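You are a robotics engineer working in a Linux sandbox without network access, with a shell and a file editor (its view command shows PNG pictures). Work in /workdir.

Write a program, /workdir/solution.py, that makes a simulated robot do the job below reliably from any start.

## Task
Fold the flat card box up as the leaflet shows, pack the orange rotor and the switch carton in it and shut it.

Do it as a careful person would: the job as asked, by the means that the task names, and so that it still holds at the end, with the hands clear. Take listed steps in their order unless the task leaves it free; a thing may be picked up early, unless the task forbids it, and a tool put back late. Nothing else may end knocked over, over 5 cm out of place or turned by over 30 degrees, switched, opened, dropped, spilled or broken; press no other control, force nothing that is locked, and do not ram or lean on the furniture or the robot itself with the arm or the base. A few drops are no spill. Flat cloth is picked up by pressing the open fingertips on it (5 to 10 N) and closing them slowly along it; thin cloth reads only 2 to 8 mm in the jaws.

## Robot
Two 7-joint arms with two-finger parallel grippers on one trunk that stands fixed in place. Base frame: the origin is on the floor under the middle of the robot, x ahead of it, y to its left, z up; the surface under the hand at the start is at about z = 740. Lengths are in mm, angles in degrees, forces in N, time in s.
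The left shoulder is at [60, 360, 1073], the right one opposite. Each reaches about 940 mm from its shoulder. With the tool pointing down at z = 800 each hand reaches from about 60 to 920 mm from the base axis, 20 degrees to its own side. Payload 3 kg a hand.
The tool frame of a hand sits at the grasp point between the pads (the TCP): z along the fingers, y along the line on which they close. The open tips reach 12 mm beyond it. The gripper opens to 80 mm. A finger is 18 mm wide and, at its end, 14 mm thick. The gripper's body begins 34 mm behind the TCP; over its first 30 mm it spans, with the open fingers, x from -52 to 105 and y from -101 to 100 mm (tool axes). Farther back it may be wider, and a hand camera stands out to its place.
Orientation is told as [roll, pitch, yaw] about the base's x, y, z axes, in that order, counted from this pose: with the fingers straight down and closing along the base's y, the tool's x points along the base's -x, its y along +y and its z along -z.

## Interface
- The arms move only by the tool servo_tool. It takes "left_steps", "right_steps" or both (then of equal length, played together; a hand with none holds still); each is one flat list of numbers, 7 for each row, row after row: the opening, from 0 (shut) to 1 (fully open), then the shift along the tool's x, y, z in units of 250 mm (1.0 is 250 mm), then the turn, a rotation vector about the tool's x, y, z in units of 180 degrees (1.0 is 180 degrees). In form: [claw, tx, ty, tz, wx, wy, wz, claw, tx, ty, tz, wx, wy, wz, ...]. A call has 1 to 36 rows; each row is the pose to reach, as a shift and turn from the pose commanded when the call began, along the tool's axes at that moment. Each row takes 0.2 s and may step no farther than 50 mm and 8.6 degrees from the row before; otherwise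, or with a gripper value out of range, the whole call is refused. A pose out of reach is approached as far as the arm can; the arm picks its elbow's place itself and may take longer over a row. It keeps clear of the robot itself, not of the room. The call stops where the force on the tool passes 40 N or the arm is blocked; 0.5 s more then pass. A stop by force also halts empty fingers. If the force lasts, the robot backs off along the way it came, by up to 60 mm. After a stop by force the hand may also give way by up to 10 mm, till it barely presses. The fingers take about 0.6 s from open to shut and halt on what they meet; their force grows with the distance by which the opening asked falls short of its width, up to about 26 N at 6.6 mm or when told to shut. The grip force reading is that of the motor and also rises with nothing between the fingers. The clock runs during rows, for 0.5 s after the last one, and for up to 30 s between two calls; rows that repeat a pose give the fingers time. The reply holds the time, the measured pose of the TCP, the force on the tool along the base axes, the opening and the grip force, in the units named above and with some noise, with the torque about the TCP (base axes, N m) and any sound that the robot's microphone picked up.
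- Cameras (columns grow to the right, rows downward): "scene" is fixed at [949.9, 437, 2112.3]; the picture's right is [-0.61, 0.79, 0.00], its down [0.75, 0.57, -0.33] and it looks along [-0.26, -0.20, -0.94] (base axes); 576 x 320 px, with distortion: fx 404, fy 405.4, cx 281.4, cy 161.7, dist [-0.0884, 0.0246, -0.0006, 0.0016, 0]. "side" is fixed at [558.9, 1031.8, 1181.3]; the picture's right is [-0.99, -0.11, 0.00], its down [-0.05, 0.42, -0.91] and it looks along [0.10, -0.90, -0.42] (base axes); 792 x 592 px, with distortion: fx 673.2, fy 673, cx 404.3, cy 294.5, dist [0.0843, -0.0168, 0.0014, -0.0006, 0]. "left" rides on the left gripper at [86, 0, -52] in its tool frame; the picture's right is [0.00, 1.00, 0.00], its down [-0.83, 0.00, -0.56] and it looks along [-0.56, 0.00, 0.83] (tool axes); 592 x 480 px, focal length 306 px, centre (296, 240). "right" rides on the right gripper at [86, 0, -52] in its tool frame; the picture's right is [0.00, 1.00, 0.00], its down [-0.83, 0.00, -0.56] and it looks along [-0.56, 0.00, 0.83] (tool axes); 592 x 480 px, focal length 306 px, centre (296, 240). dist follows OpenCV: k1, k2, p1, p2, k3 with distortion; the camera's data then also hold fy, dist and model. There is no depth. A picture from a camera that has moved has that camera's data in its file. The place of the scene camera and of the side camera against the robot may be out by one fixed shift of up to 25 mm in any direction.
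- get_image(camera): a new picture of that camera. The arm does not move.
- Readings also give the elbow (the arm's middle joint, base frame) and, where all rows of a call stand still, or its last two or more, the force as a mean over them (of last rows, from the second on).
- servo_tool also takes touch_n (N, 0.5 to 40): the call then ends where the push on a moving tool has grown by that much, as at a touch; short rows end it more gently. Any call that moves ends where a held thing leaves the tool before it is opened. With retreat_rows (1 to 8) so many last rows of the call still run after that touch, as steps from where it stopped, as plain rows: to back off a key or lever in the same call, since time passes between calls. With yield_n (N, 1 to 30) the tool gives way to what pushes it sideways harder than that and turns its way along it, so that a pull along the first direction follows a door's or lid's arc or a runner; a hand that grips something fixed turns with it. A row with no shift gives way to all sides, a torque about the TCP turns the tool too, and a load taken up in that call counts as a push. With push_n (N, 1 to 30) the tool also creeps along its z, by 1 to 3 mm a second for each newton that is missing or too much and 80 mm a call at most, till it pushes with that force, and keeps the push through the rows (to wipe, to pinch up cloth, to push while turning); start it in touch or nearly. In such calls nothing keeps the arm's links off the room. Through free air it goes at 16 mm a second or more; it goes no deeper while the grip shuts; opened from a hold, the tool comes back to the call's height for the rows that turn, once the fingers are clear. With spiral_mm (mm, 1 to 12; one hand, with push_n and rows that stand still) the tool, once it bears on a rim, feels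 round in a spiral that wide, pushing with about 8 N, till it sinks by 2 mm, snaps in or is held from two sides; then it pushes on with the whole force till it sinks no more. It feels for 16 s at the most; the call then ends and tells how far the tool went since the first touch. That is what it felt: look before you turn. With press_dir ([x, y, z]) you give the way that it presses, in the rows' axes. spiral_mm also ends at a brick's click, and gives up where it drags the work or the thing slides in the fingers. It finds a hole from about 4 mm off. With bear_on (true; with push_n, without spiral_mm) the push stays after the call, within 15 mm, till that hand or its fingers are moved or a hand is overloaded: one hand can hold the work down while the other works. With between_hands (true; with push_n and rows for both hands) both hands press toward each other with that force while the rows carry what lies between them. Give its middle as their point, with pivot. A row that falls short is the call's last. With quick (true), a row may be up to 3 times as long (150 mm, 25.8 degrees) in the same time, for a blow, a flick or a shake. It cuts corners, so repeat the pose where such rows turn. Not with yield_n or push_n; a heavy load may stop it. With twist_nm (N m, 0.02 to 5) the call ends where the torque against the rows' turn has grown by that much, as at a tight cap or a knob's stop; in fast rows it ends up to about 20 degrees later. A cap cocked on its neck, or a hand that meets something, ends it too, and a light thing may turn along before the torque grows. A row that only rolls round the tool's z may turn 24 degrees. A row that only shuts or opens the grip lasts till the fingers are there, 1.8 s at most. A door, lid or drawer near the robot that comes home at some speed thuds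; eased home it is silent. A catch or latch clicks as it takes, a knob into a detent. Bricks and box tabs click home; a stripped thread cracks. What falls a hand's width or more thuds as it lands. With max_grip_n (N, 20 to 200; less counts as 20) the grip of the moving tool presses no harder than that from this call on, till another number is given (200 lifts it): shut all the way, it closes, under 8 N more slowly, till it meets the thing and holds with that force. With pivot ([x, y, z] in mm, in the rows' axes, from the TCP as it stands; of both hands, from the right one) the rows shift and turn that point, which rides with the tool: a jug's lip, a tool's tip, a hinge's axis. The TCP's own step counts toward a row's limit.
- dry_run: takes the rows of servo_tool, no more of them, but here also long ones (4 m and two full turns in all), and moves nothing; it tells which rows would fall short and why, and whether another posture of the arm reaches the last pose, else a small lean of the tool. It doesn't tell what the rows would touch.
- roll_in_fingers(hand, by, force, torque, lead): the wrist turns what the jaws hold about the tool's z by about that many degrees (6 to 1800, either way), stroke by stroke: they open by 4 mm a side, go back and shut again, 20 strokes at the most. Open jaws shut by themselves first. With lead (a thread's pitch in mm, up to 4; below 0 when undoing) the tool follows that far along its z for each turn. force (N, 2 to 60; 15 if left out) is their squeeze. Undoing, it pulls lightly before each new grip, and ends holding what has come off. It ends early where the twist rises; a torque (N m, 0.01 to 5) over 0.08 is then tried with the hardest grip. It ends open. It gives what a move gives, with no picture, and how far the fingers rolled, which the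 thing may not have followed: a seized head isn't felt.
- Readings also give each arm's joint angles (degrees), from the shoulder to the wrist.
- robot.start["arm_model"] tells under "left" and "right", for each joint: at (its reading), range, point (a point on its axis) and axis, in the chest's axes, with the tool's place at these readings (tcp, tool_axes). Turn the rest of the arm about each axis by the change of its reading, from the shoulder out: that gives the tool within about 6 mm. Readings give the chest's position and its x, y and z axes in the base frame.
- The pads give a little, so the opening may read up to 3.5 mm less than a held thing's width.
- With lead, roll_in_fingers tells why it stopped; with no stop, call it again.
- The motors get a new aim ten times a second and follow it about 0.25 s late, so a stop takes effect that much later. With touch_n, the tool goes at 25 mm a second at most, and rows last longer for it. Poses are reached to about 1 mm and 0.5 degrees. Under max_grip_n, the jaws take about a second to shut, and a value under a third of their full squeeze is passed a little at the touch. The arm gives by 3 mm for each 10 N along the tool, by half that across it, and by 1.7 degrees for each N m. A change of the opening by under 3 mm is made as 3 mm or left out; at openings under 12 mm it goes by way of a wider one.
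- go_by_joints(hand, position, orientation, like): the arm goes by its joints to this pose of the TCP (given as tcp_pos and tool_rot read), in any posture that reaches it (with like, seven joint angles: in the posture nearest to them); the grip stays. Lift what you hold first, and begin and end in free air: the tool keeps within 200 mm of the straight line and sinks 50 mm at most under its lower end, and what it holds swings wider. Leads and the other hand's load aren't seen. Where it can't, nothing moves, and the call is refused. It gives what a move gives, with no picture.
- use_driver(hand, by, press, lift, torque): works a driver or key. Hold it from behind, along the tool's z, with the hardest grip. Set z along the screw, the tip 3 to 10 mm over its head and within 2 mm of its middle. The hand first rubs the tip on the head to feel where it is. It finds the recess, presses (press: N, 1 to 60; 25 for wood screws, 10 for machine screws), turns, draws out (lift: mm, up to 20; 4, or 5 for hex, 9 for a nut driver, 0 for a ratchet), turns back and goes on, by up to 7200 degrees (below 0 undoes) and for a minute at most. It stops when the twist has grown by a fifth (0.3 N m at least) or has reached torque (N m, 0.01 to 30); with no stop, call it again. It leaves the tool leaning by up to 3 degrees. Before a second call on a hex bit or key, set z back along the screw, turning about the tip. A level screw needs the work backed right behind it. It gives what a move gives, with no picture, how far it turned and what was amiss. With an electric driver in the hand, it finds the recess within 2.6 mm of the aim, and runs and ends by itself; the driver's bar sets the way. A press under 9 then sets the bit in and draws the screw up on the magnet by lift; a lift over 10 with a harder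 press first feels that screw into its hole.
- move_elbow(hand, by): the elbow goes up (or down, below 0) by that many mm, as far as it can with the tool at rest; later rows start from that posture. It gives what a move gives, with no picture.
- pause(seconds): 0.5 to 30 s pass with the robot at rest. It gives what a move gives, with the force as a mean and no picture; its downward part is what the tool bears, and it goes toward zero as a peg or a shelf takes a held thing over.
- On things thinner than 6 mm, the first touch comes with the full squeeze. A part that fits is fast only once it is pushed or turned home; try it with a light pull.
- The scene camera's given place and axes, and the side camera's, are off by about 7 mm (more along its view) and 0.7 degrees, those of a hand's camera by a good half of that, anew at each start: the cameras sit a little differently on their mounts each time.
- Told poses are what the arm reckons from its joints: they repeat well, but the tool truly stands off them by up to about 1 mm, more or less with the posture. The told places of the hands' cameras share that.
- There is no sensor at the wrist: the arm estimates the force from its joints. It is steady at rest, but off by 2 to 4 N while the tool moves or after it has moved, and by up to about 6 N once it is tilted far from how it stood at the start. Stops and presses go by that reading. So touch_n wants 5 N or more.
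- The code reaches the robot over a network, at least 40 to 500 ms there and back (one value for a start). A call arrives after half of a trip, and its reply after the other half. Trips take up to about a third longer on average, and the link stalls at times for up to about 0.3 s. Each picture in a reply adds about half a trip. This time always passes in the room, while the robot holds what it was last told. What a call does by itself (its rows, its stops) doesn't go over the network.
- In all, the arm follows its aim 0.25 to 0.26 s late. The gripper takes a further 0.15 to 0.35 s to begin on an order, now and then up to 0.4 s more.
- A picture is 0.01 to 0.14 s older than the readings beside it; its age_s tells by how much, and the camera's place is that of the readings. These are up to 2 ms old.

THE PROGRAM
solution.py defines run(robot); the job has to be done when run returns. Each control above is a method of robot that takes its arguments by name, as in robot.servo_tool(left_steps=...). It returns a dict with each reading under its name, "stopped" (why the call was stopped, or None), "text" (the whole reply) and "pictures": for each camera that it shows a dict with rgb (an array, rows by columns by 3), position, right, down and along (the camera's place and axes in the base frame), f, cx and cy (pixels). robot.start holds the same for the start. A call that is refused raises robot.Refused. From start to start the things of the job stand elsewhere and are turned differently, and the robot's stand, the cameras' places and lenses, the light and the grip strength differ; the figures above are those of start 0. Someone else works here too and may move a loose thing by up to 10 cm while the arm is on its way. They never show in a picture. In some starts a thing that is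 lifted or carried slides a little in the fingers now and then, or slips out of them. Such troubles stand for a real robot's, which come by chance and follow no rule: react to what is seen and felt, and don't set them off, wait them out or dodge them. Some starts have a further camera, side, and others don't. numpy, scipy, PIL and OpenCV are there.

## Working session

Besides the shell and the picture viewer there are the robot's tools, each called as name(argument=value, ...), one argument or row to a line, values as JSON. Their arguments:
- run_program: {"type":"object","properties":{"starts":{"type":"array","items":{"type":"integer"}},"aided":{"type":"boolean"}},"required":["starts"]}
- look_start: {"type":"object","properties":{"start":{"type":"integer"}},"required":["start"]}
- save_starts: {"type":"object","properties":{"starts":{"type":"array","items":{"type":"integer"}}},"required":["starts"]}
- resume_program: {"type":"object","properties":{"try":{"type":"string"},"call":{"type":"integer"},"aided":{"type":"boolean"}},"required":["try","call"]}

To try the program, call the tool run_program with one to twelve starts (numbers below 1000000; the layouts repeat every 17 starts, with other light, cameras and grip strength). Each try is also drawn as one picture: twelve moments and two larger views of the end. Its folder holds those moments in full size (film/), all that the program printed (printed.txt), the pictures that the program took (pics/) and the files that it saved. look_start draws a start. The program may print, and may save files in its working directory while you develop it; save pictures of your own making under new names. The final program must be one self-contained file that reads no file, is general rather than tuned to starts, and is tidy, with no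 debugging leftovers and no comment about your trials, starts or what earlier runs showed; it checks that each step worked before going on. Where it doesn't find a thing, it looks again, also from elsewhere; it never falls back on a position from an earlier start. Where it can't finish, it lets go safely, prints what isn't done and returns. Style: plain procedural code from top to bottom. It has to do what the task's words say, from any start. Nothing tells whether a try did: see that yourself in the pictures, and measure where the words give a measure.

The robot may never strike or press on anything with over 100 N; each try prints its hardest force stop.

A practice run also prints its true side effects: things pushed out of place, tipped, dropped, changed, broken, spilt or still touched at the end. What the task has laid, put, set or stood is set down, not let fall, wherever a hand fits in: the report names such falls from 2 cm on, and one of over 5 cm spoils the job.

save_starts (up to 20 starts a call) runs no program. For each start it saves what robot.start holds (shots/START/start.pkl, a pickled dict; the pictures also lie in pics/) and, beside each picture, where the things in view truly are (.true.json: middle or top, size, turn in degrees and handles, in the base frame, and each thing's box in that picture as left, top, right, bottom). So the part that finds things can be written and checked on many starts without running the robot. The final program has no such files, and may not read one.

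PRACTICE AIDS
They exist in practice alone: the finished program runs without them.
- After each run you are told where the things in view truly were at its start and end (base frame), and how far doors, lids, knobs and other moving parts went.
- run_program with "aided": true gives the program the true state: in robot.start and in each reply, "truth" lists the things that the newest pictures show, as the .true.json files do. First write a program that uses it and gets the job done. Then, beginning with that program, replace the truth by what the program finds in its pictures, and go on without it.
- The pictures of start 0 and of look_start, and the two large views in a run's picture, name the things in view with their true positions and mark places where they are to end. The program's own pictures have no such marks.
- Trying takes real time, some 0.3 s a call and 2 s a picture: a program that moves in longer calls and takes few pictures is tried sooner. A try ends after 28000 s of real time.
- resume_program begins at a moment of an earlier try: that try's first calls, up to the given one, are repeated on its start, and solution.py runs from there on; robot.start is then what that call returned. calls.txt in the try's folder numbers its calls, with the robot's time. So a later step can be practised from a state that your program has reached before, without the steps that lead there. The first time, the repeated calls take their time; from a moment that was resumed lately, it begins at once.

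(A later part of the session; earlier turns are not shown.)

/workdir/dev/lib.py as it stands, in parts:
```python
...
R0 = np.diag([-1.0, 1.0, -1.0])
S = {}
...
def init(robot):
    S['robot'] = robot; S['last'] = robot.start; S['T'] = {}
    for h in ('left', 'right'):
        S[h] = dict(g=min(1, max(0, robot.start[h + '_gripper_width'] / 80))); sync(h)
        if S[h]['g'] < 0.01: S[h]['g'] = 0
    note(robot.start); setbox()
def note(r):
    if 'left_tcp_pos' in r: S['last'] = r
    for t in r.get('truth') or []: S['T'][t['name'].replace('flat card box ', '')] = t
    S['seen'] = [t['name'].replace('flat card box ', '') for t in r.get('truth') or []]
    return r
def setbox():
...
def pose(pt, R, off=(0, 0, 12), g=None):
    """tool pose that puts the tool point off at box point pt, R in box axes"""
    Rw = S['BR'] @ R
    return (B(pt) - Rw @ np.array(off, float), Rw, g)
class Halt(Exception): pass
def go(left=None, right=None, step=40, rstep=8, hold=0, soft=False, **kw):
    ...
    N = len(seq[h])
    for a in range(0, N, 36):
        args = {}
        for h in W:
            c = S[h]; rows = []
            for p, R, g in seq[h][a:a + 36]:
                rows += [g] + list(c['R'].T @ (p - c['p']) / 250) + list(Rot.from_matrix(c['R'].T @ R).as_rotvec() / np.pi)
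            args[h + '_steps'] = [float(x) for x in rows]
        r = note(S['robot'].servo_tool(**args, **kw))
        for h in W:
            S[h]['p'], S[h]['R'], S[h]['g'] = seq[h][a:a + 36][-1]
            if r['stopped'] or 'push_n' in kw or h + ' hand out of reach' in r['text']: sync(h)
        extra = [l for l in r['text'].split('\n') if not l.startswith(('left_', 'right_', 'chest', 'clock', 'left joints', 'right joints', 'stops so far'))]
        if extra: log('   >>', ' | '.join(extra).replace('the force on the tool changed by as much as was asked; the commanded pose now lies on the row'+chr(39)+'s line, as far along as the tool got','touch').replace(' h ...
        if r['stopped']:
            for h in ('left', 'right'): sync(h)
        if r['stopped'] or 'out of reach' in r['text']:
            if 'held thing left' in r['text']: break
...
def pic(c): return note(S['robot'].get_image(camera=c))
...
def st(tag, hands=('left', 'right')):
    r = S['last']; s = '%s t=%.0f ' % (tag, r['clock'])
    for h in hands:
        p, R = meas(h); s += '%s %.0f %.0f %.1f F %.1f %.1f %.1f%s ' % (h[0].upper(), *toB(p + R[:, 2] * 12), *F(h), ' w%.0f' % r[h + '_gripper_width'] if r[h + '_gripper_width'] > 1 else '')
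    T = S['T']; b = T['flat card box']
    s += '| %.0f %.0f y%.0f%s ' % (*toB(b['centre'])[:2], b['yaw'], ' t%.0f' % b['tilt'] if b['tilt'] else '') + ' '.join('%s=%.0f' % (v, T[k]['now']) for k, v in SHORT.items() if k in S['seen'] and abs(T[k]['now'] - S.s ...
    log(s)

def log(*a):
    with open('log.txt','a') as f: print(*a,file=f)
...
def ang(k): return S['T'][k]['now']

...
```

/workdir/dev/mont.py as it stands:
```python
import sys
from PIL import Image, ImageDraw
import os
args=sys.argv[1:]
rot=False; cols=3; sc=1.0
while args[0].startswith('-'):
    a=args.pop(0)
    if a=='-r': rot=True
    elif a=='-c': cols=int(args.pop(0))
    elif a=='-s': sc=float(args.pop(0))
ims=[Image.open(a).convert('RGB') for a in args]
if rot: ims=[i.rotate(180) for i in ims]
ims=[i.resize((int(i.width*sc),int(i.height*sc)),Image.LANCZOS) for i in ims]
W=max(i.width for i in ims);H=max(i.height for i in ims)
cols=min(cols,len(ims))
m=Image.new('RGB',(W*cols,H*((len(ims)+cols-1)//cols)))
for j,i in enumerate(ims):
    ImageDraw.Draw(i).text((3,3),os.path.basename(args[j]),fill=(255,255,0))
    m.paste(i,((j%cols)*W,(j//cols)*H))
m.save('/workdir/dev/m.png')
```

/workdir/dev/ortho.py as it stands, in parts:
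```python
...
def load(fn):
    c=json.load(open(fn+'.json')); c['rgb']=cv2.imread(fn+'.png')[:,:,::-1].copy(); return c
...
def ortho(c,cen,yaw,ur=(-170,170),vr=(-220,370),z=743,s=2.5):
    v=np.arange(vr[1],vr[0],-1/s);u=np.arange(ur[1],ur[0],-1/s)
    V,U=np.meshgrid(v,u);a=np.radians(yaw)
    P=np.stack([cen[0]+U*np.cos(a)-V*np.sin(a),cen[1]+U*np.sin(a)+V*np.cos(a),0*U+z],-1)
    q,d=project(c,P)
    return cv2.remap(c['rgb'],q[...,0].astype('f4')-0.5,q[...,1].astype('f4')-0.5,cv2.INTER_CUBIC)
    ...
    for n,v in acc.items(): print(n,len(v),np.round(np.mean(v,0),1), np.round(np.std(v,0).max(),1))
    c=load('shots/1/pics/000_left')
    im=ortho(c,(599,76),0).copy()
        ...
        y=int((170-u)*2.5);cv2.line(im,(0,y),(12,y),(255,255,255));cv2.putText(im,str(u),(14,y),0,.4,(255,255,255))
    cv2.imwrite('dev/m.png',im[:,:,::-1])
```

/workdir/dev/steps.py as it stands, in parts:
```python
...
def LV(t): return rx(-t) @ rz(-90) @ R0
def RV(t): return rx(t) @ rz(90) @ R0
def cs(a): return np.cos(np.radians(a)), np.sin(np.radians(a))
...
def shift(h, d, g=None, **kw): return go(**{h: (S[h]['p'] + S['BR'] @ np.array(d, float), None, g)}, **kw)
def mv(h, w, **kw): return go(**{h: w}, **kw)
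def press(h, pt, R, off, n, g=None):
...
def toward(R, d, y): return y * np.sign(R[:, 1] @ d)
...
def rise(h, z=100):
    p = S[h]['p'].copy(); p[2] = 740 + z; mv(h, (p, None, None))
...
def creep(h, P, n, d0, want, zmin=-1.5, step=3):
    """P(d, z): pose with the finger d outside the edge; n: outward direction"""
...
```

resume_program(
  try="028_start1",
  call=156,
  aided=true,
)

```text
start 1: the program ran to its end; ended at 344 s after 13 calls; force stops 0; side effects: none; picture: runs/034_start1/film.png
truly, at the start (base frame, mm): flat card box middle [599.0, 76.0, 741.0], turned 0.0 degrees; orange rotor middle [602.0, -228.0, 749.0], turned -91.0 degrees; flat card box inside top [599.0, 77.0, 743.0], turned 0.0 degrees; switch carton middle [424.0, -190.0, 749.0], turned -151.0 degrees; flat card box left side middle [481.0, 76.0, 741.0], turned to 0.0 degrees (shut 90.0, open 0.0); flat card box inner wall middle [598.0, -97.0, 741.0], turned to -0.0 degrees (shut 90.0, open 0.0); flat card box left back ear middle [482.0, 189.0, 741.0], turned to 0.0 degrees (shut 90.0, open 0.0); flat card box back wall middle [600.0, 189.0, 741.0], turned to -0.0 degrees (shut 90.0, open 0.0); flat card box wall top middle [599.0, -68.0, 741.0], turned to -0.0 degrees (shut 90.0, open 0.0); flat card box left front ear middle [481.0, -36.0, 741.0], turned to -0.0 degrees (shut 90.0, open 0.0); flat card box front wall middle [599.0, -38.0, 741.0], turned to -0.0 degrees (shut 90.0, open 0.0); flat card box left lid wing middle [493.0, 301.0, 741.0], turned to 0.0 degrees (shut 90.0, open 0.0); flat card box right side middle [717.0, 75.0, 741.0], turned to 0.0 degrees (shut 90.0, open 0.0); flat card box lid middle [600.0, 297.0, 741.0], turned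 to 0.0 degrees (shut 90.0, open 0.0); flat card box right back ear middle [718.0, 188.0, 741.0], turned to 0.0 degrees (shut 90.0, open 0.0); flat card box right front ear middle [717.0, -38.0, 741.0], turned to -0.0 degrees (shut 90.0, open 0.0)
truly, at the end (base frame, mm): flat card box middle [536.0, 77.0, 741.0], turned 2.0 degrees; orange rotor middle [602.0, -228.0, 749.0], turned -91.0 degrees; flat card box inside top [536.0, 78.0, 743.0], turned 2.0 degrees; switch carton middle [424.0, -190.0, 749.0], turned -151.0 degrees; flat card box wall top middle [539.0, -7.0, 795.0], turned to 78.3 degrees (shut 90.0, open 0.0); flat card box inner wall middle [539.0, -3.0, 770.0], turned to 100.7 degrees (shut 90.0, open 0.0); flat card box front wall middle [539.0, -10.0, 768.0], turned to 89.6 degrees (shut 90.0, open 0.0); flat card box right back ear middle [595.0, 166.0, 768.0], turned to 81.8 degrees (shut 90.0, open 0.0); flat card box left back ear middle [470.0, 161.0, 769.0], turned to 83.1 degrees (shut 90.0, open 0.0); flat card box back wall middle [533.0, 190.0, 741.0], turned to -0.0 degrees (shut 90.0, open 0.0); flat card box right side middle [627.0, 80.0, 768.0], turned to 90.8 degrees (shut 90.0, open 0.0); flat card box left side middle [444.0, 74.0, 768.0], turned to 88.6 degrees (shut 90.0, open 0.0); flat card box lid middle [529.0, 298.0, 741.0], turned to 0.0 degrees (shut 90.0, open 0.0); flat card box right lid wing middle [637.0, 305.0, 742.0], turned to 0.1 degrees (shut 90.0, open 0.0); flat card box left lid wing middle [421.0, 298.0, 742.0], turned to 0.1 degrees (shut 90.0, open 0.0); flat card box lid flap middle [526.0, 401.0, 742.0], turned to 0.0 degrees (shut 90.0, open 0.0)
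truly, parts that move: flat card box left side turns from 90 (shut) to 0 (open) degrees: 0 at the start, 0 to 91.5 on the way, 88.6 at the end; flat card box inner wall turns from 90 (shut) to 0 (open) degrees: -0 at the start, -0 to 110.5 on the way, 100.7 at the end; flat card box left back ear turns from 90 (shut) to 0 (open) degrees: 0 at the start, 0 to 83.9 on the way, 83.1 at the end; flat card box back wall turns from 90 (shut) to 0 (open) degrees: -0 at the start, -0 to 0.8 on the way, -0 at the end; flat card box wall top turns from 90 (shut) to 0 (open) degrees: -0 at the start, -0 to 85.2 on the way, 78.3 at the end; flat card box left front ear turns from 90 (shut) to 0 (open) degrees: -0 at the start, -0 to -0 on the way, -0 at the end; flat card box front wall turns from 90 (shut) to 0 (open) degrees: -0 at the start, -0 to 90.4 on the way, 89.6 at the end; flat card box left lid wing turns from 90 (shut) to 0 (open) degrees: 0 at the start, 0 to 0.1 on the way, 0.1 at the end
```

```bash
cd /workdir; dev/L
```

```text
/workdir/runs/034_start1
s t=321 L 1 89 44.3 F -0.8 4.1 13.8 w50 R -1 -80 16.3 F 1.9 -0.5 0.1 w14 | 0 -0 y2 t1 Ls=91 Rs=91 LB=84 RB=82 fw=90 wt=72 iw=101
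ff 8.9 89.6 71.7 100.9 []
w7.5 t=323 R 0 -83 14.1 F -0.7 -0.1 1.0 w9 | 0 -0 y2 wt=70 iw=110
ff 26.2 90.0 69.6 110.5 []
press t=325 R 0 -83 14.1 F -2.4 -1.5 8.2 w9 | 0 -0 y2 
ff 26.3 90.0 69.6 110.4 []
press t=326 R 0 -83 14.1 F -4.3 -2.9 12.9 w9 | 0 -0 y2 
ff 26.4 90.1 69.7 110.4 []
press t=328 R 0 -83 14.0 F -5.8 -3.7 17.2 w9 | 0 -0 y2 
ff 25.8 90.3 69.9 110.2 []
press t=329 R 1 -83 13.9 F -7.8 -5.4 21.5 w9 | 1 -0 y2 wt=71 iw=109
ff 26.9 90.4 70.7 109.4 []
press t=331 R 1 -83 13.7 F -8.9 -6.0 23.6 w9 | 1 -0 y2 wt=72 iw=108
ff 26.7 90.4 72.4 107.7 []
open t=334 R 0 -83 11.5 F -0.1 0.8 -0.4 w16 | 1 -0 y2 wt=78 iw=101
ff 0.1 89.6 78.3 100.8 []
up t=336 R 1 -83 57.4 F 0.6 -0.3 -0.8 w16 | 1 -0 y2 
ff 0.0 89.6 78.3 100.8 []
end t=343 L 1 88 113.9 F -1.5 1.4 0.4 w52 R 1 -83 57.3 F 0.6 -0.5 -0.2 w16 | 0 -0 y2 Ls=89
```

```bash
cd /workdir; tail -13 runs/034_start1/calls.txt | tr '\n' ';'; dev/mk <<'E'
def run(robot):
    init(robot); h='right'; R=[h]
    def snd():
        t=S['last']['text']; log('ff', S['last']['right_finger_force'], ang('front wall'), ang('wall top'), ang('inner wall'), [l for l in t.split('\n') if 'sound' in l or 'click' in l or 'hear' in l])
    try:
        st('s'); snd()
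        for z in (10,8,6,4):
            mv(h, pose([0, -83, z], R0), step=2, hold=2); st('press', R); snd()
        rise(h, 70); st('up', R); snd(); pic('left')
        rise('left', 130); note(robot.pause(seconds=10))
        pic('side'); st('end'); snd()
    except Halt as e: log('halt', e)
E
```

```text
157 322.9 s servo_tool;158 324.6 s servo_tool;159 326.2 s servo_tool;160 327.7 s servo_tool;161 329.2 s servo_tool;162 330.9 s servo_tool;163 331.3 s get_image;164 333.7 s servo_tool;165 335.8 s servo_tool;166 336.4 s get_image;167 338.8 s servo_tool;168 342.9 s pause;169 343.4 s get_image;
```

resume_program(
  try="034_start1",
  call=164,
  aided=true,
)

```text
start 1: the program ran to its end; ended at 356 s after 9 calls; force stops 0; side effects: none; picture: runs/035_start1/film.png
truly, at the start (base frame, mm): flat card box middle [599.0, 76.0, 741.0], turned 0.0 degrees; orange rotor middle [602.0, -228.0, 749.0], turned -91.0 degrees; flat card box inside top [599.0, 77.0, 743.0], turned 0.0 degrees; switch carton middle [424.0, -190.0, 749.0], turned -151.0 degrees; flat card box left side middle [481.0, 76.0, 741.0], turned to 0.0 degrees (shut 90.0, open 0.0); flat card box inner wall middle [598.0, -97.0, 741.0], turned to -0.0 degrees (shut 90.0, open 0.0); flat card box left back ear middle [482.0, 189.0, 741.0], turned to 0.0 degrees (shut 90.0, open 0.0); flat card box back wall middle [600.0, 189.0, 741.0], turned to -0.0 degrees (shut 90.0, open 0.0); flat card box wall top middle [599.0, -68.0, 741.0], turned to -0.0 degrees (shut 90.0, open 0.0); flat card box left front ear middle [481.0, -36.0, 741.0], turned to -0.0 degrees (shut 90.0, open 0.0); flat card box front wall middle [599.0, -38.0, 741.0], turned to -0.0 degrees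 (shut 90.0, open 0.0); flat card box left lid wing middle [493.0, 301.0, 741.0], turned to 0.0 degrees (shut 90.0, open 0.0); flat card box right side middle [717.0, 75.0, 741.0], turned to 0.0 degrees (shut 90.0, open 0.0); flat card box lid middle [600.0, 297.0, 741.0], turned to 0.0 degrees (shut 90.0, open 0.0); flat card box right back ear middle [718.0, 188.0, 741.0], turned to 0.0 degrees (shut 90.0, open 0.0); flat card box right front ear middle [717.0, -38.0, 741.0], turned to -0.0 degrees (shut 90.0, open 0.0)
truly, at the end (base frame, mm): flat card box middle [536.0, 75.0, 742.0], turned 2.0 degrees; orange rotor middle [602.0, -228.0, 749.0], turned -91.0 degrees; flat card box inside top [536.0, 77.0, 743.0], turned 2.0 degrees; switch carton middle [424.0, -190.0, 749.0], turned -151.0 degrees; flat card box wall top middle [538.0, -8.0, 795.0], turned to 82.4 degrees (shut 90.0, open 0.0); flat card box inner wall middle [538.0, -4.0, 769.0], turned to 96.8 degrees (shut 90.0, open 0.0); flat card box front wall middle [539.0, -11.0, 768.0], turned to 89.5 degrees (shut 90.0, open 0.0); flat card box right back ear middle [595.0, 165.0, 767.0], turned to 80.6 degrees (shut 90.0, open 0.0); flat card box left back ear middle [471.0, 161.0, 768.0], turned to 81.6 degrees (shut 90.0, open 0.0); flat card box back wall middle [532.0, 189.0, 742.0], turned to -0.0 degrees (shut 90.0, open 0.0); flat card box right side middle [627.0, 78.0, 768.0], turned to 91.1 degrees (shut 90.0, open 0.0); flat card box left side middle [444.0, 72.0, 768.0], turned to 90.5 degrees (shut 90.0, open 0.0); flat card box lid middle [528.0, 296.0, 741.0], turned to -0.0 degrees (shut 90.0, open 0.0); flat card box right lid wing middle [636.0, 303.0, 742.0], turned to 0.1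 degrees (shut 90.0, open 0.0); flat card box left lid wing middle [421.0, 296.0, 742.0], turned to 0.1 degrees (shut 90.0, open 0.0); flat card box lid flap middle [525.0, 400.0, 742.0], turned to 0.0 degrees (shut 90.0, open 0.0)
truly, parts that move: flat card box left side turns from 90 (shut) to 0 (open) degrees: 0 at the start, 0 to 91.5 on the way, 90.5 at the end; flat card box inner wall turns from 90 (shut) to 0 (open) degrees: -0 at the start, -0 to 110.5 on the way, 96.8 at the end; flat card box left back ear turns from 90 (shut) to 0 (open) degrees: 0 at the start, 0 to 83.9 on the way, 81.6 at the end; flat card box back wall turns from 90 (shut) to 0 (open) degrees: -0 at the start, -0 to 0.8 on the way, -0 at the end; flat card box wall top turns from 90 (shut) to 0 (open) degrees: -0 at the start, -0 to 85.2 on the way, 82.4 at the end; flat card box left front ear turns from 90 (shut) to 0 (open) degrees: -0 at the start, -0 to -0 on the way, -0 at the end; flat card box front wall turns from 90 (shut) to 0 (open) degrees: -0 at the start, -0 to 90.4 on the way, 89.5 at the end; flat card box left lid wing turns from 90 (shut) to 0 (open) degrees: 0 at the start, 0 to 0.1 on the way, 0.1 at the end
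```

```bash
cd /workdir; dev/L
```

```text
/workdir/runs/035_start1
s t=334 L 1 89 44.4 F -0.4 2.8 14.8 w51 R -1 -83 11.6 F -0.1 0.8 -0.4 w16 | 0 -0 y2 Ls=92 Rs=91 LB=83 RB=82 fw=90 wt=78 iw=101
ff 0.0 89.6 78.3 100.8 []
press t=335 R -0 -82 11.0 F -0.4 1.2 2.5 w16 | 0 -0 y2 wt=80 iw=99
ff 0.1 89.6 80.3 98.8 []
 >> heard: click, click
press t=337 R 0 -82 10.9 F -0.6 1.3 5.5 w16 | 0 -0 y2 
ff 0.0 89.6 80.4 98.7 ['heard: click, click']
press t=338 R 0 -82 10.8 F -2.1 0.1 9.9 w16 | 0 -0 y2 
ff 0.0 89.6 80.4 98.7 []
press t=340 R 0 -82 10.6 F -3.3 -0.4 13.5 w16 | 0 -0 y2 wt=82 iw=97
ff 0.2 89.9 82.2 97.0 []
up t=342 R 0 -84 57.8 F 0.7 -0.7 0.5 w16 | 0 -0 y2 
ff 0.1 89.5 82.4 96.8 []
end t=355 L -1 87 113.8 F -1.7 1.9 -1.3 w52 R 1 -83 57.6 F 0 -1.4 0.1 w16 | -1 -2 y2 Ls=90 LB=82 RB=81
ff 0.0 89.5 82.4 96.8 []
```

```bash
cd /workdir; cat > /tmp/o.py <<'E'
import sys; sys.path.insert(0,'dev')
from ortho import *
c=load('shots/1/pics/000_left')
im=ortho(c,(599,76),0,ur=(-150,150),vr=(70,360),s=3.5).copy()
for v in range(80,361,20):
    x=int((360-v)*3.5);cv2.line(im,(x,0),(x,1050),(255,255,255),1) if v%100==0 else cv2.line(im,(x,0),(x,12),(255,255,255));cv2.putText(im,str(v),(x,25),0,.4,(255,255,255))
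for u in range(-140,141,20):
    y=int((150-u)*3.5);cv2.line(im,(0,y),(12,y),(255,255,255));cv2.putText(im,str(u),(14,y),0,.4,(255,255,255))
cv2.imwrite('dev/m.png',im[:,:,::-1])
E
python3 /tmp/o.py; tail -9 runs/035_start1/calls.txt | tr '\n' ';'
```

```text
165 335.3 s servo_tool;166 336.8 s servo_tool;167 338.4 s servo_tool;168 340.0 s servo_tool;169 341.5 s servo_tool;170 342.0 s get_image;171 344.3 s servo_tool;172 355.2 s pause;173 355.7 s get_image;
```

View /workdir/dev/m.png

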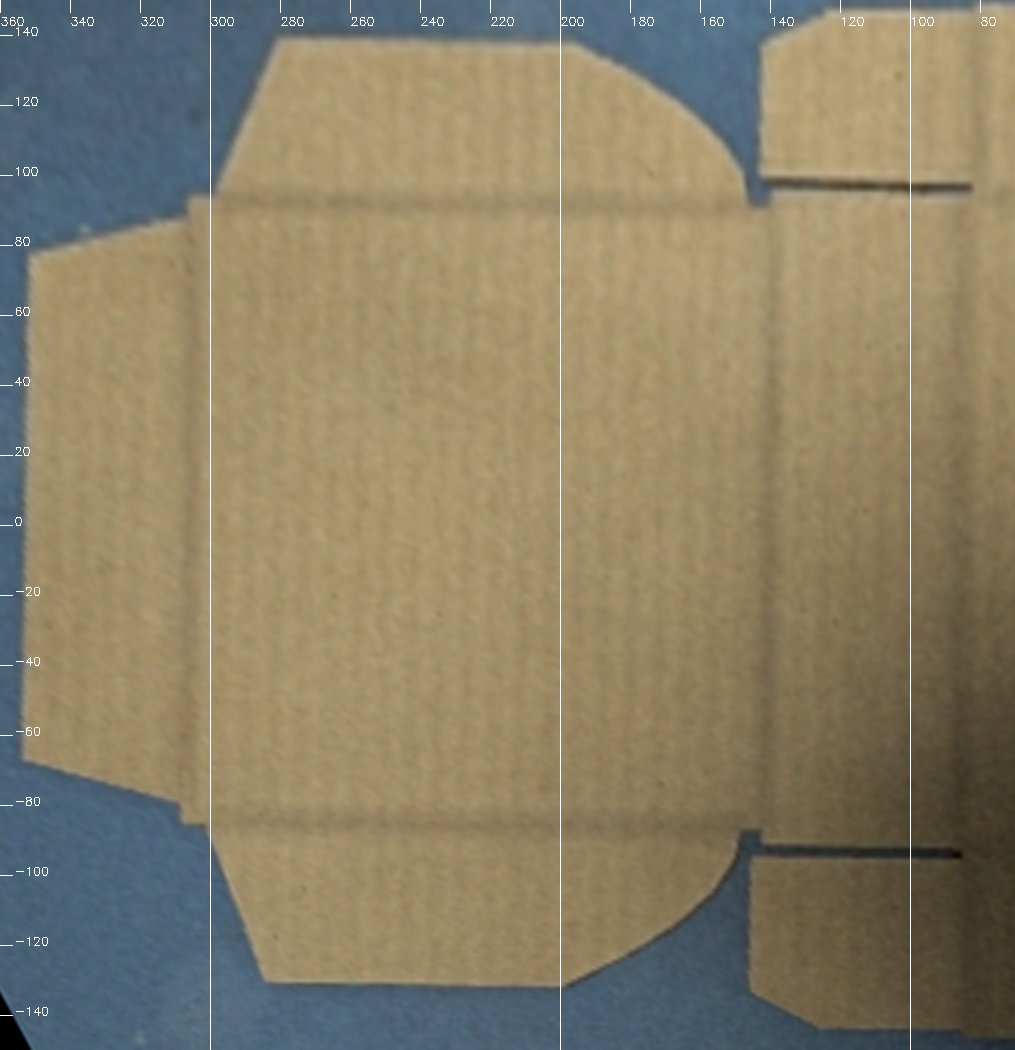

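```bash
cd /workdir; cat >> dev/steps.py <<'E'

def hold_lid(v=182, n=24):
    R = RV(10)
    mv('right', pose([0, v, 120], R, (9, 0, 12), 50 / 80)); mv('right', pose([0, v, 60], R, (9, 0, 12)), step=20)
    press('right', [0, v, 3], R, (9, 0, 12), n); st('hold', ['right'])
def fold_over(h, R, off, c, n, L, top, name):
    c = np.array(c, float)
    P = lambda a, z: pose(c + a * n + z * Z, R, off, 0)
    mv(h, P(L + 4, 90))
    d, z = creep(h, lambda d, z: P(L + d, z), n, 4, 8); pre = -d
    def Q(a):
        co, s = cs(a); r = np.interp(a, [60, 100], [L, L - 9]); p = pre * np.interp(a, [0, 30, 70, 90], [1, 1, .5, 0])
        if a <= 90: return P(L * co + 1.5 * s - p, np.interp(a, [30, 70], [z, -1]) + L * s - (L - r))
        return P(r * co + 1.5 * s, 1.5 + r * s - 1.5 * co)
    mv(h, [Q(a) for a in (2, 4, 7, 10, 14, 18, 22, 26, 30, 35, 40)], hold=1); st('a40', [h])
    if ang(name) < 20: raise Halt('slip')
    mv(h, [Q(a) for a in range(45, 91, 5)], hold=1); st('a90', [h])
    mv(h, [Q(a) for a in np.linspace(97, top, 10)], hold=3); st('top', [h])
    mv(h, [Q(a) for a in np.linspace(top - 10, 80, 6)]); shift(h, 15 * n, step=8); rise(h, 100); st('rel', [h])
def wings(top=150):
    for s, name in ((1, 'right lid wing'), (-1, 'left lid wing')):
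        R = LV(22)
        fold_over('left', R, (9, toward(R, -s * U, 12), 12), [s * 87, 268, 0], s * U, 45, top, name)
def flap(top=172):
    R = LV(3)
    fold_over('left', R, (-9, 0, 12), [0, 302.4, 0], V, 45, top, 'lid flap')
E
dev/mk <<'E'
def run(robot):
    init(robot); h='right'; R=[h]
    try:
        mv(h, pose([0, -83, 20], R0, g=.2)); mv(h, pose([0, -83, 0], R0), step=2, hold=2); st('press', R); log(ang('wall top'))
        rise(h, 120); pic('scene'); setbox()
        mv('left', pose([100, 300, 130], LV(22), g=0))
        hold_lid(); wings(); pic('side'); flap(); pic('side')
    except Halt as e: log('halt', e); pic('side')
E
```

```text
(no output)
```

resume_program(
  try="035_start1",
  call=173,
  aided=true,
)

```text
start 1: the program ran to its end; ended at 423 s after 32 calls; force stops 0; side effects: spares lid is still touched; picture: runs/036_start1/film.png
truly, at the start (base frame, mm): flat card box middle [599.0, 76.0, 741.0], turned 0.0 degrees; orange rotor middle [602.0, -228.0, 749.0], turned -91.0 degrees; flat card box inside top [599.0, 77.0, 743.0], turned 0.0 degrees; switch carton middle [424.0, -190.0, 749.0], turned -151.0 degrees; flat card box left side middle [481.0, 76.0, 741.0], turned to 0.0 degrees (shut 90.0, open 0.0); flat card box inner wall middle [598.0, -97.0, 741.0], turned to -0.0 degrees (shut 90.0, open 0.0); flat card box left back ear middle [482.0, 189.0, 741.0], turned to 0.0 degrees (shut 90.0, open 0.0); flat card box back wall middle [600.0, 189.0, 741.0], turned to -0.0 degrees (shut 90.0, open 0.0); flat card box wall top middle [599.0, -68.0, 741.0], turned to -0.0 degrees (shut 90.0, open 0.0); flat card box left front ear middle [481.0, -36.0, 741.0], turned to -0.0 degrees (shut 90.0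, open 0.0); flat card box front wall middle [599.0, -38.0, 741.0], turned to -0.0 degrees (shut 90.0, open 0.0); flat card box left lid wing middle [493.0, 301.0, 741.0], turned to 0.0 degrees (shut 90.0, open 0.0); flat card box right side middle [717.0, 75.0, 741.0], turned to 0.0 degrees (shut 90.0, open 0.0); flat card box lid middle [600.0, 297.0, 741.0], turned to 0.0 degrees (shut 90.0, open 0.0); flat card box right back ear middle [718.0, 188.0, 741.0], turned to 0.0 degrees (shut 90.0, open 0.0); flat card box right front ear middle [717.0, -38.0, 741.0], turned to -0.0 degrees (shut 90.0, open 0.0)
truly, at the end (base frame, mm): flat card box middle [538.0, 77.0, 742.0], turned 2.0 degrees; orange rotor middle [602.0, -228.0, 749.0], turned -91.0 degrees; flat card box inside top [538.0, 78.0, 743.0], turned 2.0 degrees; switch carton middle [424.0, -190.0, 749.0], turned -151.0 degrees; flat card box lid middle [532.0, 298.0, 741.0], turned to 0.0 degrees (shut 90.0, open 0.0); flat card box left lid wing middle [424.0, 298.0, 743.0], turned to 4.6 degrees (shut 90.0, open 0.0); flat card box back wall middle [535.0, 190.0, 741.0], turned to -0.0 degrees (shut 90.0, open 0.0); flat card box right lid wing middle [638.0, 304.0, 750.0], turned to 23.9 degrees (shut 90.0, open 0.0); flat card box left back ear middle [474.0, 162.0, 768.0], turned to 81.6 degrees (shut 90.0, open 0.0); flat card box right back ear middle [598.0, 166.0, 767.0], turned to 80.6 degrees (shut 90.0, open 0.0); flat card box lid flap middle [529.0, 401.0, 742.0], turned to 0.0 degrees (shut 90.0, open 0.0); flat card box left side middle [447.0, 74.0, 768.0], turned to 90.5 degrees (shut 90.0, open 0.0); flat card box right side middle [629.0, 79.0, 768.0], turned to 91.1 degrees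 (shut 90.0, open 0.0); flat card box inner wall middle [541.0, -3.0, 769.0], turned to 90.4 degrees (shut 90.0, open 0.0); flat card box wall top middle [541.0, -7.0, 795.0], turned to 88.9 degrees (shut 90.0, open 0.0); flat card box front wall middle [541.0, -10.0, 768.0], turned to 89.5 degrees (shut 90.0, open 0.0)
truly, parts that move: flat card box left side turns from 90 (shut) to 0 (open) degrees: 0 at the start, 0 to 91.5 on the way, 90.5 at the end; flat card box inner wall turns from 90 (shut) to 0 (open) degrees: -0 at the start, -0 to 100.8 on the way, 90.4 at the end; flat card box left back ear turns from 90 (shut) to 0 (open) degrees: 0 at the start, 0 to 83 on the way, 81.6 at the end; flat card box back wall turns from 90 (shut) to 0 (open) degrees: -0 at the start, -0 to -0 on the way, -0 at the end; flat card box wall top turns from 90 (shut) to 0 (open) degrees: -0 at the start, -0 to 88.9 on the way, 88.9 at the end; flat card box left front ear turns from 90 (shut) to 0 (open) degrees: -0 at the start, -0 to -0 on the way, -0 at the end; flat card box front wall turns from 90 (shut) to 0 (open) degrees: -0 at the start, -0 to 90.5 on the way, 89.5 at the end; flat card box left lid wing turns from 90 (shut) to 0 (open) degrees: 0 at the start, 0 to 4.6 on the way, 4.6 at the end
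```

```bash
cd /workdir; dev/L
```

```text
/workdir/runs/036_start1
press t=361 R 1 -81 9.6 F -5.6 -1.5 19.8 w16 | 0 1 y2 Ls=90 Rs=91 LB=82 RB=81 fw=90 wt=89 iw=90
88.8
hold t=379 R -2 192 4.1 F -3.3 -7.8 21.4 w50 | -0 0 y2 fw=90
eng d-5 z-0.4 t=391 L 144 262 5.7 F 9.6 4.6 -1.8 R -2 192 4.4 F -4.1 -5.8 21.3 w50 | 1 1 y2 Rw=2
a40 t=394 L 133 262 33.5 F 8.1 4.0 0.0 | 1 1 y2 Rw=40
a90 t=398 L 101 260 41.3 F -1.1 2.0 -0.8 | 1 1 y2 Rw=24
top t=401 L 69 260 24.9 F 1.9 1.4 -0.2 | 1 1 y2 
rel t=406 L 122 260 89.1 F 0.2 2.2 -0.1 | 1 1 y2 
 >> the left forearm leant on something, up to 6 N
 >> the left forearm leant on something, up to 8 N
eng d-5 z0.6 t=419 L -142 261 4.3 F -9.6 6.8 1.9 R 1 193 4.7 F 2.0 -2.4 18.5 w50 | 2 1 y2 
a40 t=422 L -130 261 32.2 F -0.9 1.0 -0.8 | 2 1 y2 Lw=5
halt slip
```

```bash
cd /workdir; ls runs/036_start1/pics runs/036_start1/film; python3 dev/mont.py -c 2 runs/036_start1/pics/*side.png $(ls runs/036_start1/film/* | tail -3 | head -1)
```

```text
runs/036_start1/film:
00_331s.png
01_331s.png
02_355s.png
03_355s.png
04_363s.png
05_363s.png
06_384s.png
07_384s.png
08_405s.png
09_405s.png
10_423s.png
11_423s.png

runs/036_start1/pics:
223_side.json
223_side.png
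227_scene.json
227_scene.png
257_side.json
257_side.png
```

View /workdir/dev/m.png

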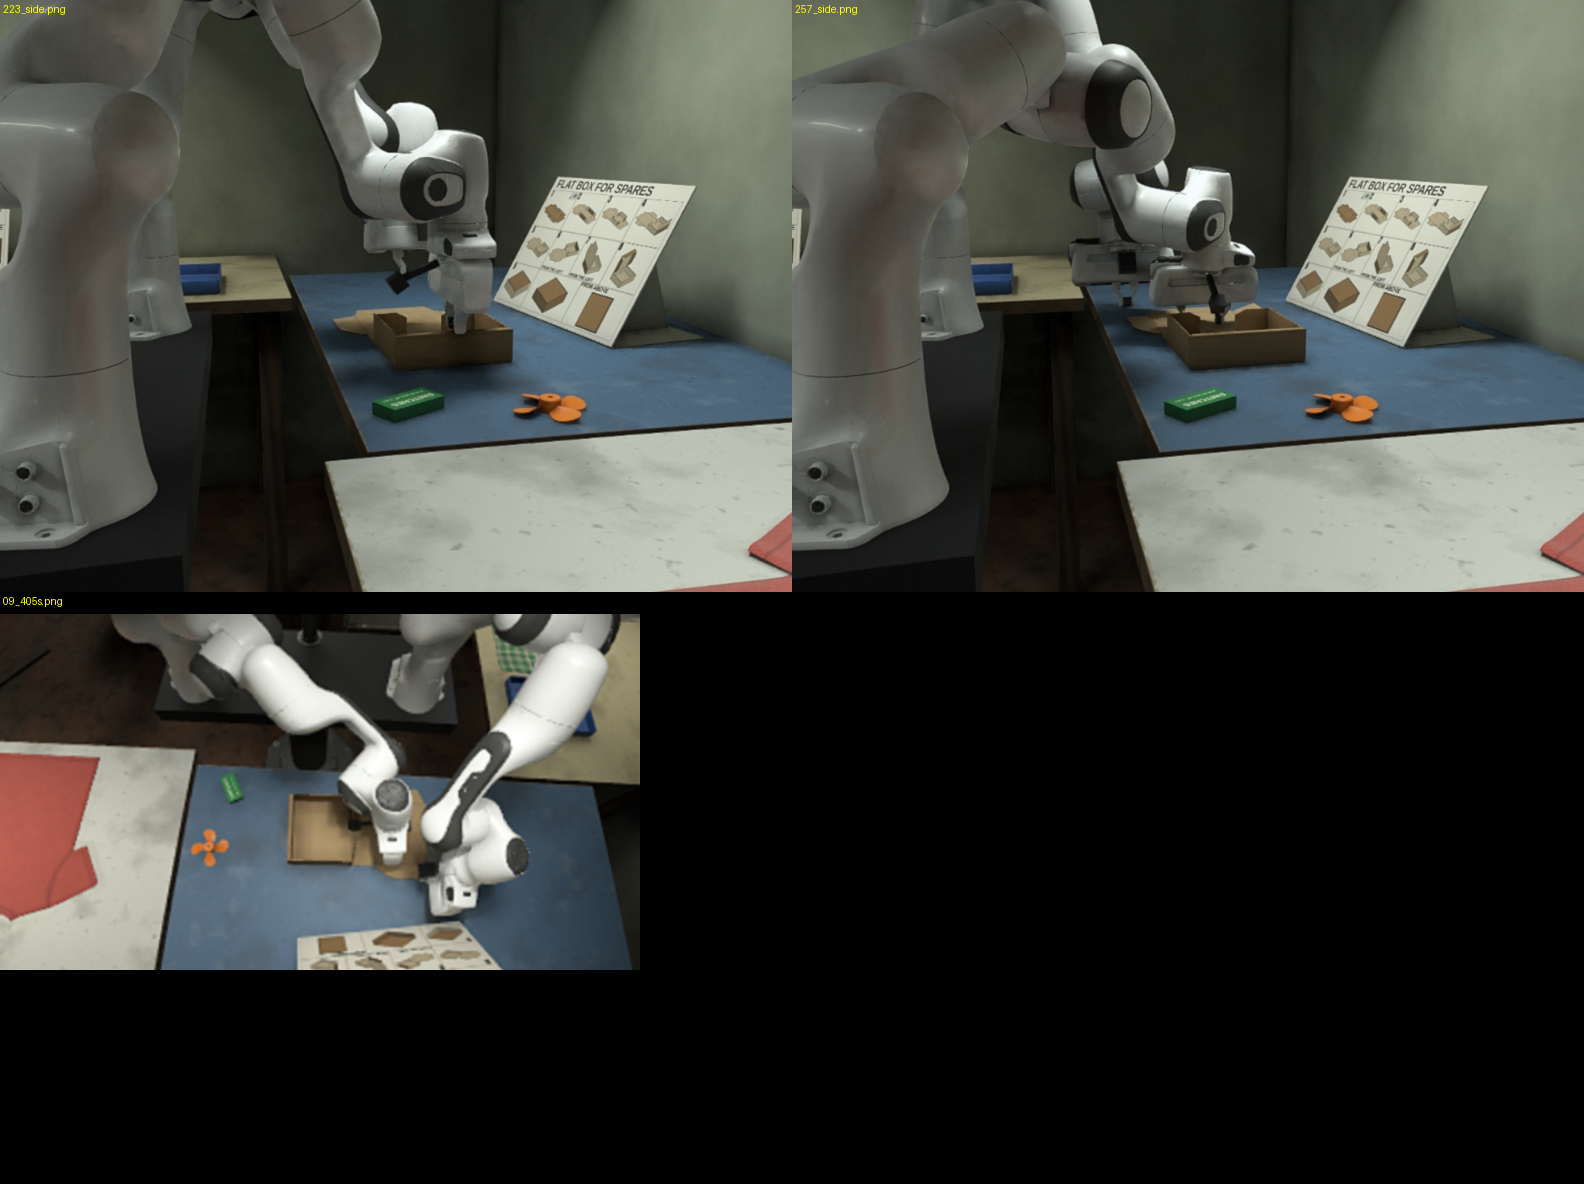

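```bash
cd /workdir; python3 -c "
import pickle,numpy as np
for s in (0,1,2,5):
  d=pickle.load(open(f'shots/{s}/start.pkl','rb'))
  print(s,d['chest position'],d['left_joint angles'],d['right_joint angles'])
  if s==1:
    print(d.keys())
    for h in ('left','right'):
      m=d['arm_model'][h]; print(h,m if not isinstance(m,dict) else {k:v for k,v in m.items()})
"
```

```text
0 [-0.0, 0.1, 1073.1] [6.3, -7.2, 5.8, 134.9, 0.9, 52.3, 11.5] [13.3, 16.8, 5.3, 104.4, -1.8, 58.9, 19.3]
1 [0.1, 0.1, 1073.0] [22.4, -3.3, 4.9, 120.9, 0.4, 62.3, 27.0] [2.9, -10.7, 4.2, 139.8, 1.0, 50.8, 6.4]
dict_keys(['stopped', 'text', 'clock', 'left_tcp_pos', 'left_tool_rot', 'left_wrist_force', 'left_wrist_torque', 'left_gripper_width', 'left_finger_force', 'left_joint angles', 'left_elbow', 'right_tcp_pos', 'right_tool_rot', 'right_wrist_force', 'right_wrist_torque', 'right_gripper_width', 'right_finger_force', 'right_joint angles', 'right_elbow', 'chest position', 'chest axes', 'pictures', 'arm_model'])
left {'at': [22.4, -3.34, 4.91, 120.94, 0.4, 62.33, 27.03], 'range': [[-164.0, 164.0], [-99.0, 99.0], [-164.0, 164.0], [6.0, 174.0], [-164.0, 164.0], [-33.0, 179.0], [-209.0, 119.0]], 'point': [[60.0, 360.0, 0.0], [60.0, 360.0, 0.0], [43.0, 367.0, 315.5], [116.2, 329.2, 320.3], [452.7, 156.1, 215.4], [452.7, 156.1, 215.4], [531.1, 115.8, 108.5]], 'axis': [[0.0, 0.0, -1.0], [0.3811, 0.9245, 0.0], [0.0539, -0.0222, -0.9983], [0.4587, 0.8886, 0.005], [-0.7885, 0.4044, 0.4635], [0.4558, 0.8901, -0.0012], [-0.0004, 0.0015, 1.0]], 'slides': [False, False, False, False, False, False, False], 'tcp': [531.1, 115.6, 8.5], 'tool_axes': [[-1.0, 0.0016, -0.0004], [0.0016, 1.0, -0.0015], [0.0004, -0.0015, -1.0]]}
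right {'at': [2.9, -10.7, 4.22, 139.84, 1.01, 50.85, 6.4], 'range': [[-164.0, 164.0], [-99.0, 99.0], [-164.0, 164.0], [6.0, 174.0], [-164.0, 164.0], [-33.0, 179.0], [-209.0, 119.0]], 'point': [[60.0, -360.0, 0.0], [60.0, -360.0, 0.0], [1.4, -363.0, 310.5], [81.8, -352.8, 325.8], [429.3, -312.3, 147.2], [429.3, -312.3, 147.2], [516.7, -302.4, 40.2]], 'axis': [[0.0, 0.0, 1.0], [-0.0507, 0.9987, 0.0], [-0.1855, -0.0094, 0.9826], [-0.1228, 0.9923, -0.0137], [0.7705, 0.0866, -0.6315], [-0.1117, 0.9937, 0.0], [-0.0001, 0.0, -1.0]], 'slides': [False, False, False, False, False, False, False], 'tcp': [516.7, -302.4, -59.8], 'tool_axes': [[-1.0, -0.0002, 0.0001], [-0.0002, 1.0, 0.0], [-0.0001, 0.0, -1.0]]}
2 [-0.2, 0.1, 1073.1] [6.7, -13.5, 5.3, 138.3, 1.5, 55.2, 11.0] [11.1, -1.2, 4.5, 128.2, 0.1, 53.0, 15.5]
5 [0.0, -0.0, 1073.1] [5.2, -23.4, 6.7, 148.0, 3.2, 55.2, 9.5] [29.1, -2.3, 6.3, 128.5, 0.3, 53.7, 35.1]
```

```bash
cd /workdir; python3 - <<'E'
import pickle,re
d=pickle.load(open('shots/1/start.pkl','rb'))
m={h:{k:d['arm_model'][h][k] for k in ('at','point','axis','tcp','tool_axes')} for h in ('left','right')}
open('dev/arm.py','w').write('AM = '+repr(m)+'''
def fk(h, q):
    m = AM[h]; Rr = np.eye(3); t = np.zeros(3); P = []; A = []
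    for p, a, d in zip(m['point'], m['axis'], np.array(q) - m['at']):
        p = np.array(p); a = np.array(a); P.append(Rr @ p + t); A.append(Rr @ a)
        Q = Rot.from_rotvec(a * np.radians(d)).as_matrix(); t = t + Rr @ (p - Q @ p); Rr = Rr @ Q
    o = np.array([0, 0, 1073.0])
    return np.array(P) + o, np.array(A), Rr @ np.array(m['tcp']) + t + o, Rr @ np.array(m['tool_axes']).T
def caps(h, q):
    P, A, p, R = fk(h, q); w = P[5]; b = A[5]; f = A[4] * np.sign(A[4] @ (w - P[3])); x, y, z = R.T
    return {'upper': (P[1], P[2], 65), 'elbow': (P[3] - 55 * A[3], P[3] + 55 * A[3], 58), 'fore': (w - 310 * f, w - 210 * f, 58), 'thin': (w - 200 * f + 70 * b, w + 80 * b, 32),
            'head': (w, w + 75 * b, 50), 'l6': (w, p - 207 * z, 48), 'l7': (p - 130 * z, p - 250 * z, 45), 'body': (p - 65 * z - 72 * y, p - 65 * z + 72 * y, 32),
            'block': (p - 50 * z - 38 * x, p - 110 * z - 38 * x, 16), 'cam': (p - 56 * z + 88 * x, p - 100 * z + 40 * x, 18)}
def gap(ql, qr):
    a = caps('left', ql); b = caps('right', qr); s = np.linspace(0, 1, 14)[:, None]; best = []
    for i, (p0, p1, r) in a.items():
        for j, (q0, q1, t) in b.items():
            best.append((np.linalg.norm((p0 + s * (p1 - p0))[:, None] - (q0 + s * (q1 - q0))[None], axis=2).min() - r - t, i, j))
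    return min(best)
def clear():
    r = S['last']; g = gap(r['left_joint angles'], r['right_joint angles'])
    with open('joints.txt', 'a') as f: print('%.0f' % r['clock'], r['left_joint angles'], r['right_joint angles'], '%.0f %s %s' % g, file=f)
    if g[0] < 25 and (g[0] < S.get('gap', 99) - 4 or g[1:] != S.get('who')): log('   gap %.0f %s-%s' % g); S['gap'] = g[0]; S['who'] = g[1:]
    if g[0] > 40: S['gap'] = 99
''')
s=open('dev/lib.py').read()
s=s.replace("        r = note(S['robot'].servo_tool(**args, **kw))\n","        r = note(S['robot'].servo_tool(**args, **kw)); clear()\n")
open('dev/lib.py','w').write(s)
s=open('dev/steps.py').read()
i=s.index('def fold_over'); j=s.index('def wings')
s=s[:i]+'''def fold_over(h, R, off, c, n, L, top, name, rest=0):
    c = np.array(c, float)
    P = lambda a, z: pose(c + a * n + z * Z, R, off, 0)
    mv(h, P(L + 4, 90))
    if rest < 6:
        d, z = creep(h, lambda d, z: P(L + d, z), n, 4, 8)
        Q = lambda a, p: P(L * cs(a)[0] + 1.5 * cs(a)[1] + p, z + L * cs(a)[1])
        mv(h, [Q(a, d) for a in (2, 4, 7, 10, 14, 18, 22, 26, 30)], hold=1); st('a30', [h])
        mv(h, [Q(24, d / 2), Q(18, 0), Q(12, 6)], hold=1); st('back', [h]); rest = 9
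    z0 = max(1.0, L * cs(rest)[1] - 7)
    mv(h, [P(L + 5, z0 + 4), P(L + 4, z0)], step=20)
    def Q(a):
        co, s = cs(a); r = np.interp(a, [60, 100], [L - 7, L - 9]); p = np.interp(a, [0, 30, 70, 90], [4, 4, 2, 0])
        if a <= 90: return P(L * co + 1.5 * s - p, max(1, L * s - (L - r)))
        return P(r * co + 1.5 * s, 1.5 + r * s - 1.5 * co)
    mv(h, Q(rest), step=3, hold=1); st('re', [h])
    mv(h, [Q(a) for a in np.linspace(rest + 3, 45, 8)], hold=1); st('a45', [h])
    if ang(name) < 20: raise Halt('slip')
    mv(h, [Q(a) for a in range(50, 91, 5)], hold=1); st('a90', [h])
    mv(h, [Q(a) for a in np.linspace(97, top, 10)], hold=3); st('top', [h])
    mv(h, [Q(a) for a in np.linspace(top - 10, 80, 6)]); shift(h, 15 * n, step=8); rise(h, 100); st('rel', [h])
'''+s[j:]
s=s.replace("R = LV(22)\n        fold_over('left', R, (9, toward(R, -s * U, 12), 12), [s * 87, 268, 0]","R = LV(6)\n        fold_over('left', R, (9, toward(R, -s * U, 12), 12), [s * 87, 270, 0]")
s=s.replace("def hold_lid(v=182, n=24):\n    R = RV(10)","def hold_lid(v=174, n=26):\n    R = RV(8)")
open('dev/steps.py','w').write(s)
E
sed -i 's#cat dev/lib.py dev/steps.py#cat dev/lib.py dev/arm.py dev/steps.py#' dev/mk
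sed -n '174,180p' runs/036_start1/calls.txt | tr '\n' ';'
dev/mk <<'E'
def run(robot):
    init(robot); h='right'; R=[h]
    try:
        pic('scene'); setbox()
        mv('left', pose([100, 300, 130], LV(6), g=0))
        hold_lid(); wings(); flap(); pic('side')
    except Halt as e: log('halt', e); pic('side')
E
```

```text
174 357.2 s servo_tool;175 360.6 s servo_tool;176 362.1 s servo_tool;177 362.6 s get_image;178 365.0 s servo_tool;179 368.6 s servo_tool;180 370.3 s servo_tool;
```

resume_program(
  try="036_start1",
  call=176,
  aided=true,
)

```text
start 1: the program ran to its end; ended at 370 s after 4 calls; force stops 0; side effects: none; picture: runs/037_start1/film.png
truly, at the start (base frame, mm): flat card box middle [599.0, 76.0, 741.0], turned 0.0 degrees; orange rotor middle [602.0, -228.0, 749.0], turned -91.0 degrees; flat card box inside top [599.0, 77.0, 743.0], turned 0.0 degrees; switch carton middle [424.0, -190.0, 749.0], turned -151.0 degrees; flat card box left side middle [481.0, 76.0, 741.0], turned to 0.0 degrees (shut 90.0, open 0.0); flat card box inner wall middle [598.0, -97.0, 741.0], turned to -0.0 degrees (shut 90.0, open 0.0); flat card box left back ear middle [482.0, 189.0, 741.0], turned to 0.0 degrees (shut 90.0, open 0.0); flat card box back wall middle [600.0, 189.0, 741.0], turned to -0.0 degrees (shut 90.0, open 0.0); flat card box wall top middle [599.0, -68.0, 741.0], turned to -0.0 degrees (shut 90.0, open 0.0); flat card box left front ear middle [481.0, -36.0, 741.0], turned to -0.0 degrees (shut 90.0, open 0.0); flat card box front wall middle [599.0, -38.0, 741.0], turned to -0.0 degrees (shut 90.0, open 0.0); flat card box left lid wing middle [493.0, 301.0, 741.0], turned to 0.0 degrees (shut 90.0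, open 0.0); flat card box right side middle [717.0, 75.0, 741.0], turned to 0.0 degrees (shut 90.0, open 0.0); flat card box lid middle [600.0, 297.0, 741.0], turned to 0.0 degrees (shut 90.0, open 0.0); flat card box right back ear middle [718.0, 188.0, 741.0], turned to 0.0 degrees (shut 90.0, open 0.0); flat card box right front ear middle [717.0, -38.0, 741.0], turned to -0.0 degrees (shut 90.0, open 0.0)
truly, at the end (base frame, mm): flat card box middle [536.0, 76.0, 742.0], turned 2.0 degrees; orange rotor middle [602.0, -228.0, 749.0], turned -91.0 degrees; flat card box inside top [536.0, 77.0, 743.0], turned 2.0 degrees; switch carton middle [424.0, -190.0, 749.0], turned -151.0 degrees; flat card box lid middle [529.0, 297.0, 741.0], turned to 0.0 degrees (shut 90.0, open 0.0); flat card box back wall middle [532.0, 189.0, 742.0], turned to -0.0 degrees (shut 90.0, open 0.0); flat card box right back ear middle [595.0, 166.0, 767.0], turned to 80.6 degrees (shut 90.0, open 0.0); flat card box left back ear middle [471.0, 161.0, 768.0], turned to 81.6 degrees (shut 90.0, open 0.0); flat card box right lid wing middle [636.0, 304.0, 742.0], turned to 0.1 degrees (shut 90.0, open 0.0); flat card box lid flap middle [525.0, 400.0, 742.0], turned to 0.0 degrees (shut 90.0, open 0.0); flat card box left lid wing middle [421.0, 297.0, 742.0], turned to 0.1 degrees (shut 90.0, open 0.0); flat card box right side middle [627.0, 79.0, 768.0], turned to 91.1 degrees (shut 90.0, open 0.0); flat card box left side middle [445.0, 73.0, 768.0], turned to 90.5 degrees (shut 90.0, open 0.0); flat card box wall top middle [539.0, -8.0, 795.0], turned to 88.9 degrees (shut 90.0, open 0.0); flat card box inner wall middle [539.0, -4.0, 769.0], turned to 90.4 degrees (shut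 90.0, open 0.0); flat card box front wall middle [539.0, -11.0, 768.0], turned to 89.5 degrees (shut 90.0, open 0.0)
truly, parts that move: flat card box left side turns from 90 (shut) to 0 (open) degrees: 0 at the start, 0 to 90.5 on the way, 90.5 at the end; flat card box inner wall turns from 90 (shut) to 0 (open) degrees: -0 at the start, -0 to 96.8 on the way, 90.4 at the end; flat card box left back ear turns from 90 (shut) to 0 (open) degrees: 0 at the start, 0 to 81.6 on the way, 81.6 at the end; flat card box back wall turns from 90 (shut) to 0 (open) degrees: -0 at the start, -0 to -0 on the way, -0 at the end; flat card box wall top turns from 90 (shut) to 0 (open) degrees: -0 at the start, -0 to 88.9 on the way, 88.9 at the end; flat card box left front ear turns from 90 (shut) to 0 (open) degrees: -0 at the start, -0 to 90 on the way, 89.6 at the end; flat card box front wall turns from 90 (shut) to 0 (open) degrees: -0 at the start, -0 to 90.5 on the way, 89.5 at the end; flat card box left lid wing turns from 90 (shut) to 0 (open) degrees: 0 at the start, 0 to 0.1 on the way, 0.1 at the end
```

```bash
cd /workdir; dev/L
```

```text
/workdir/runs/037_start1
 >> right: row 12 (row 12: the arm would meet the other arm; short by 7.0 mm and 2.0 degrees)
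HALT t=369 L 100 300 130.7 F -1.1 0.7 0.6 R 1 176 120.9 F 0.3 -0.7 -0.5 w50 | -0 0 y2 Ls=90 Rs=91 LB=82 RB=81 fw=90 wt=89 iw=90
halt reach
```

```bash
cd /workdir; cat runs/037_start1/joints.txt; python3 dev/mont.py -c 2 runs/037_start1/pics/$(ls runs/037_start1/pics | grep side.png | tail -1) $(ls runs/037_start1/film/* | tail -1)
```

```text
366 [-23.4, 20.1, 20.3, 124.0, -1.3, 37.1, -91.2] [50.5, 26.0, -14.2, 117.7, 10.2, 37.4, 27.3] 250 block body
369 [-23.4, 20.1, 20.3, 124.0, -1.3, 37.0, -91.2] [46.5, 50.8, 7.2, 72.5, -0.9, 51.3, -38.3] 58 body block
```

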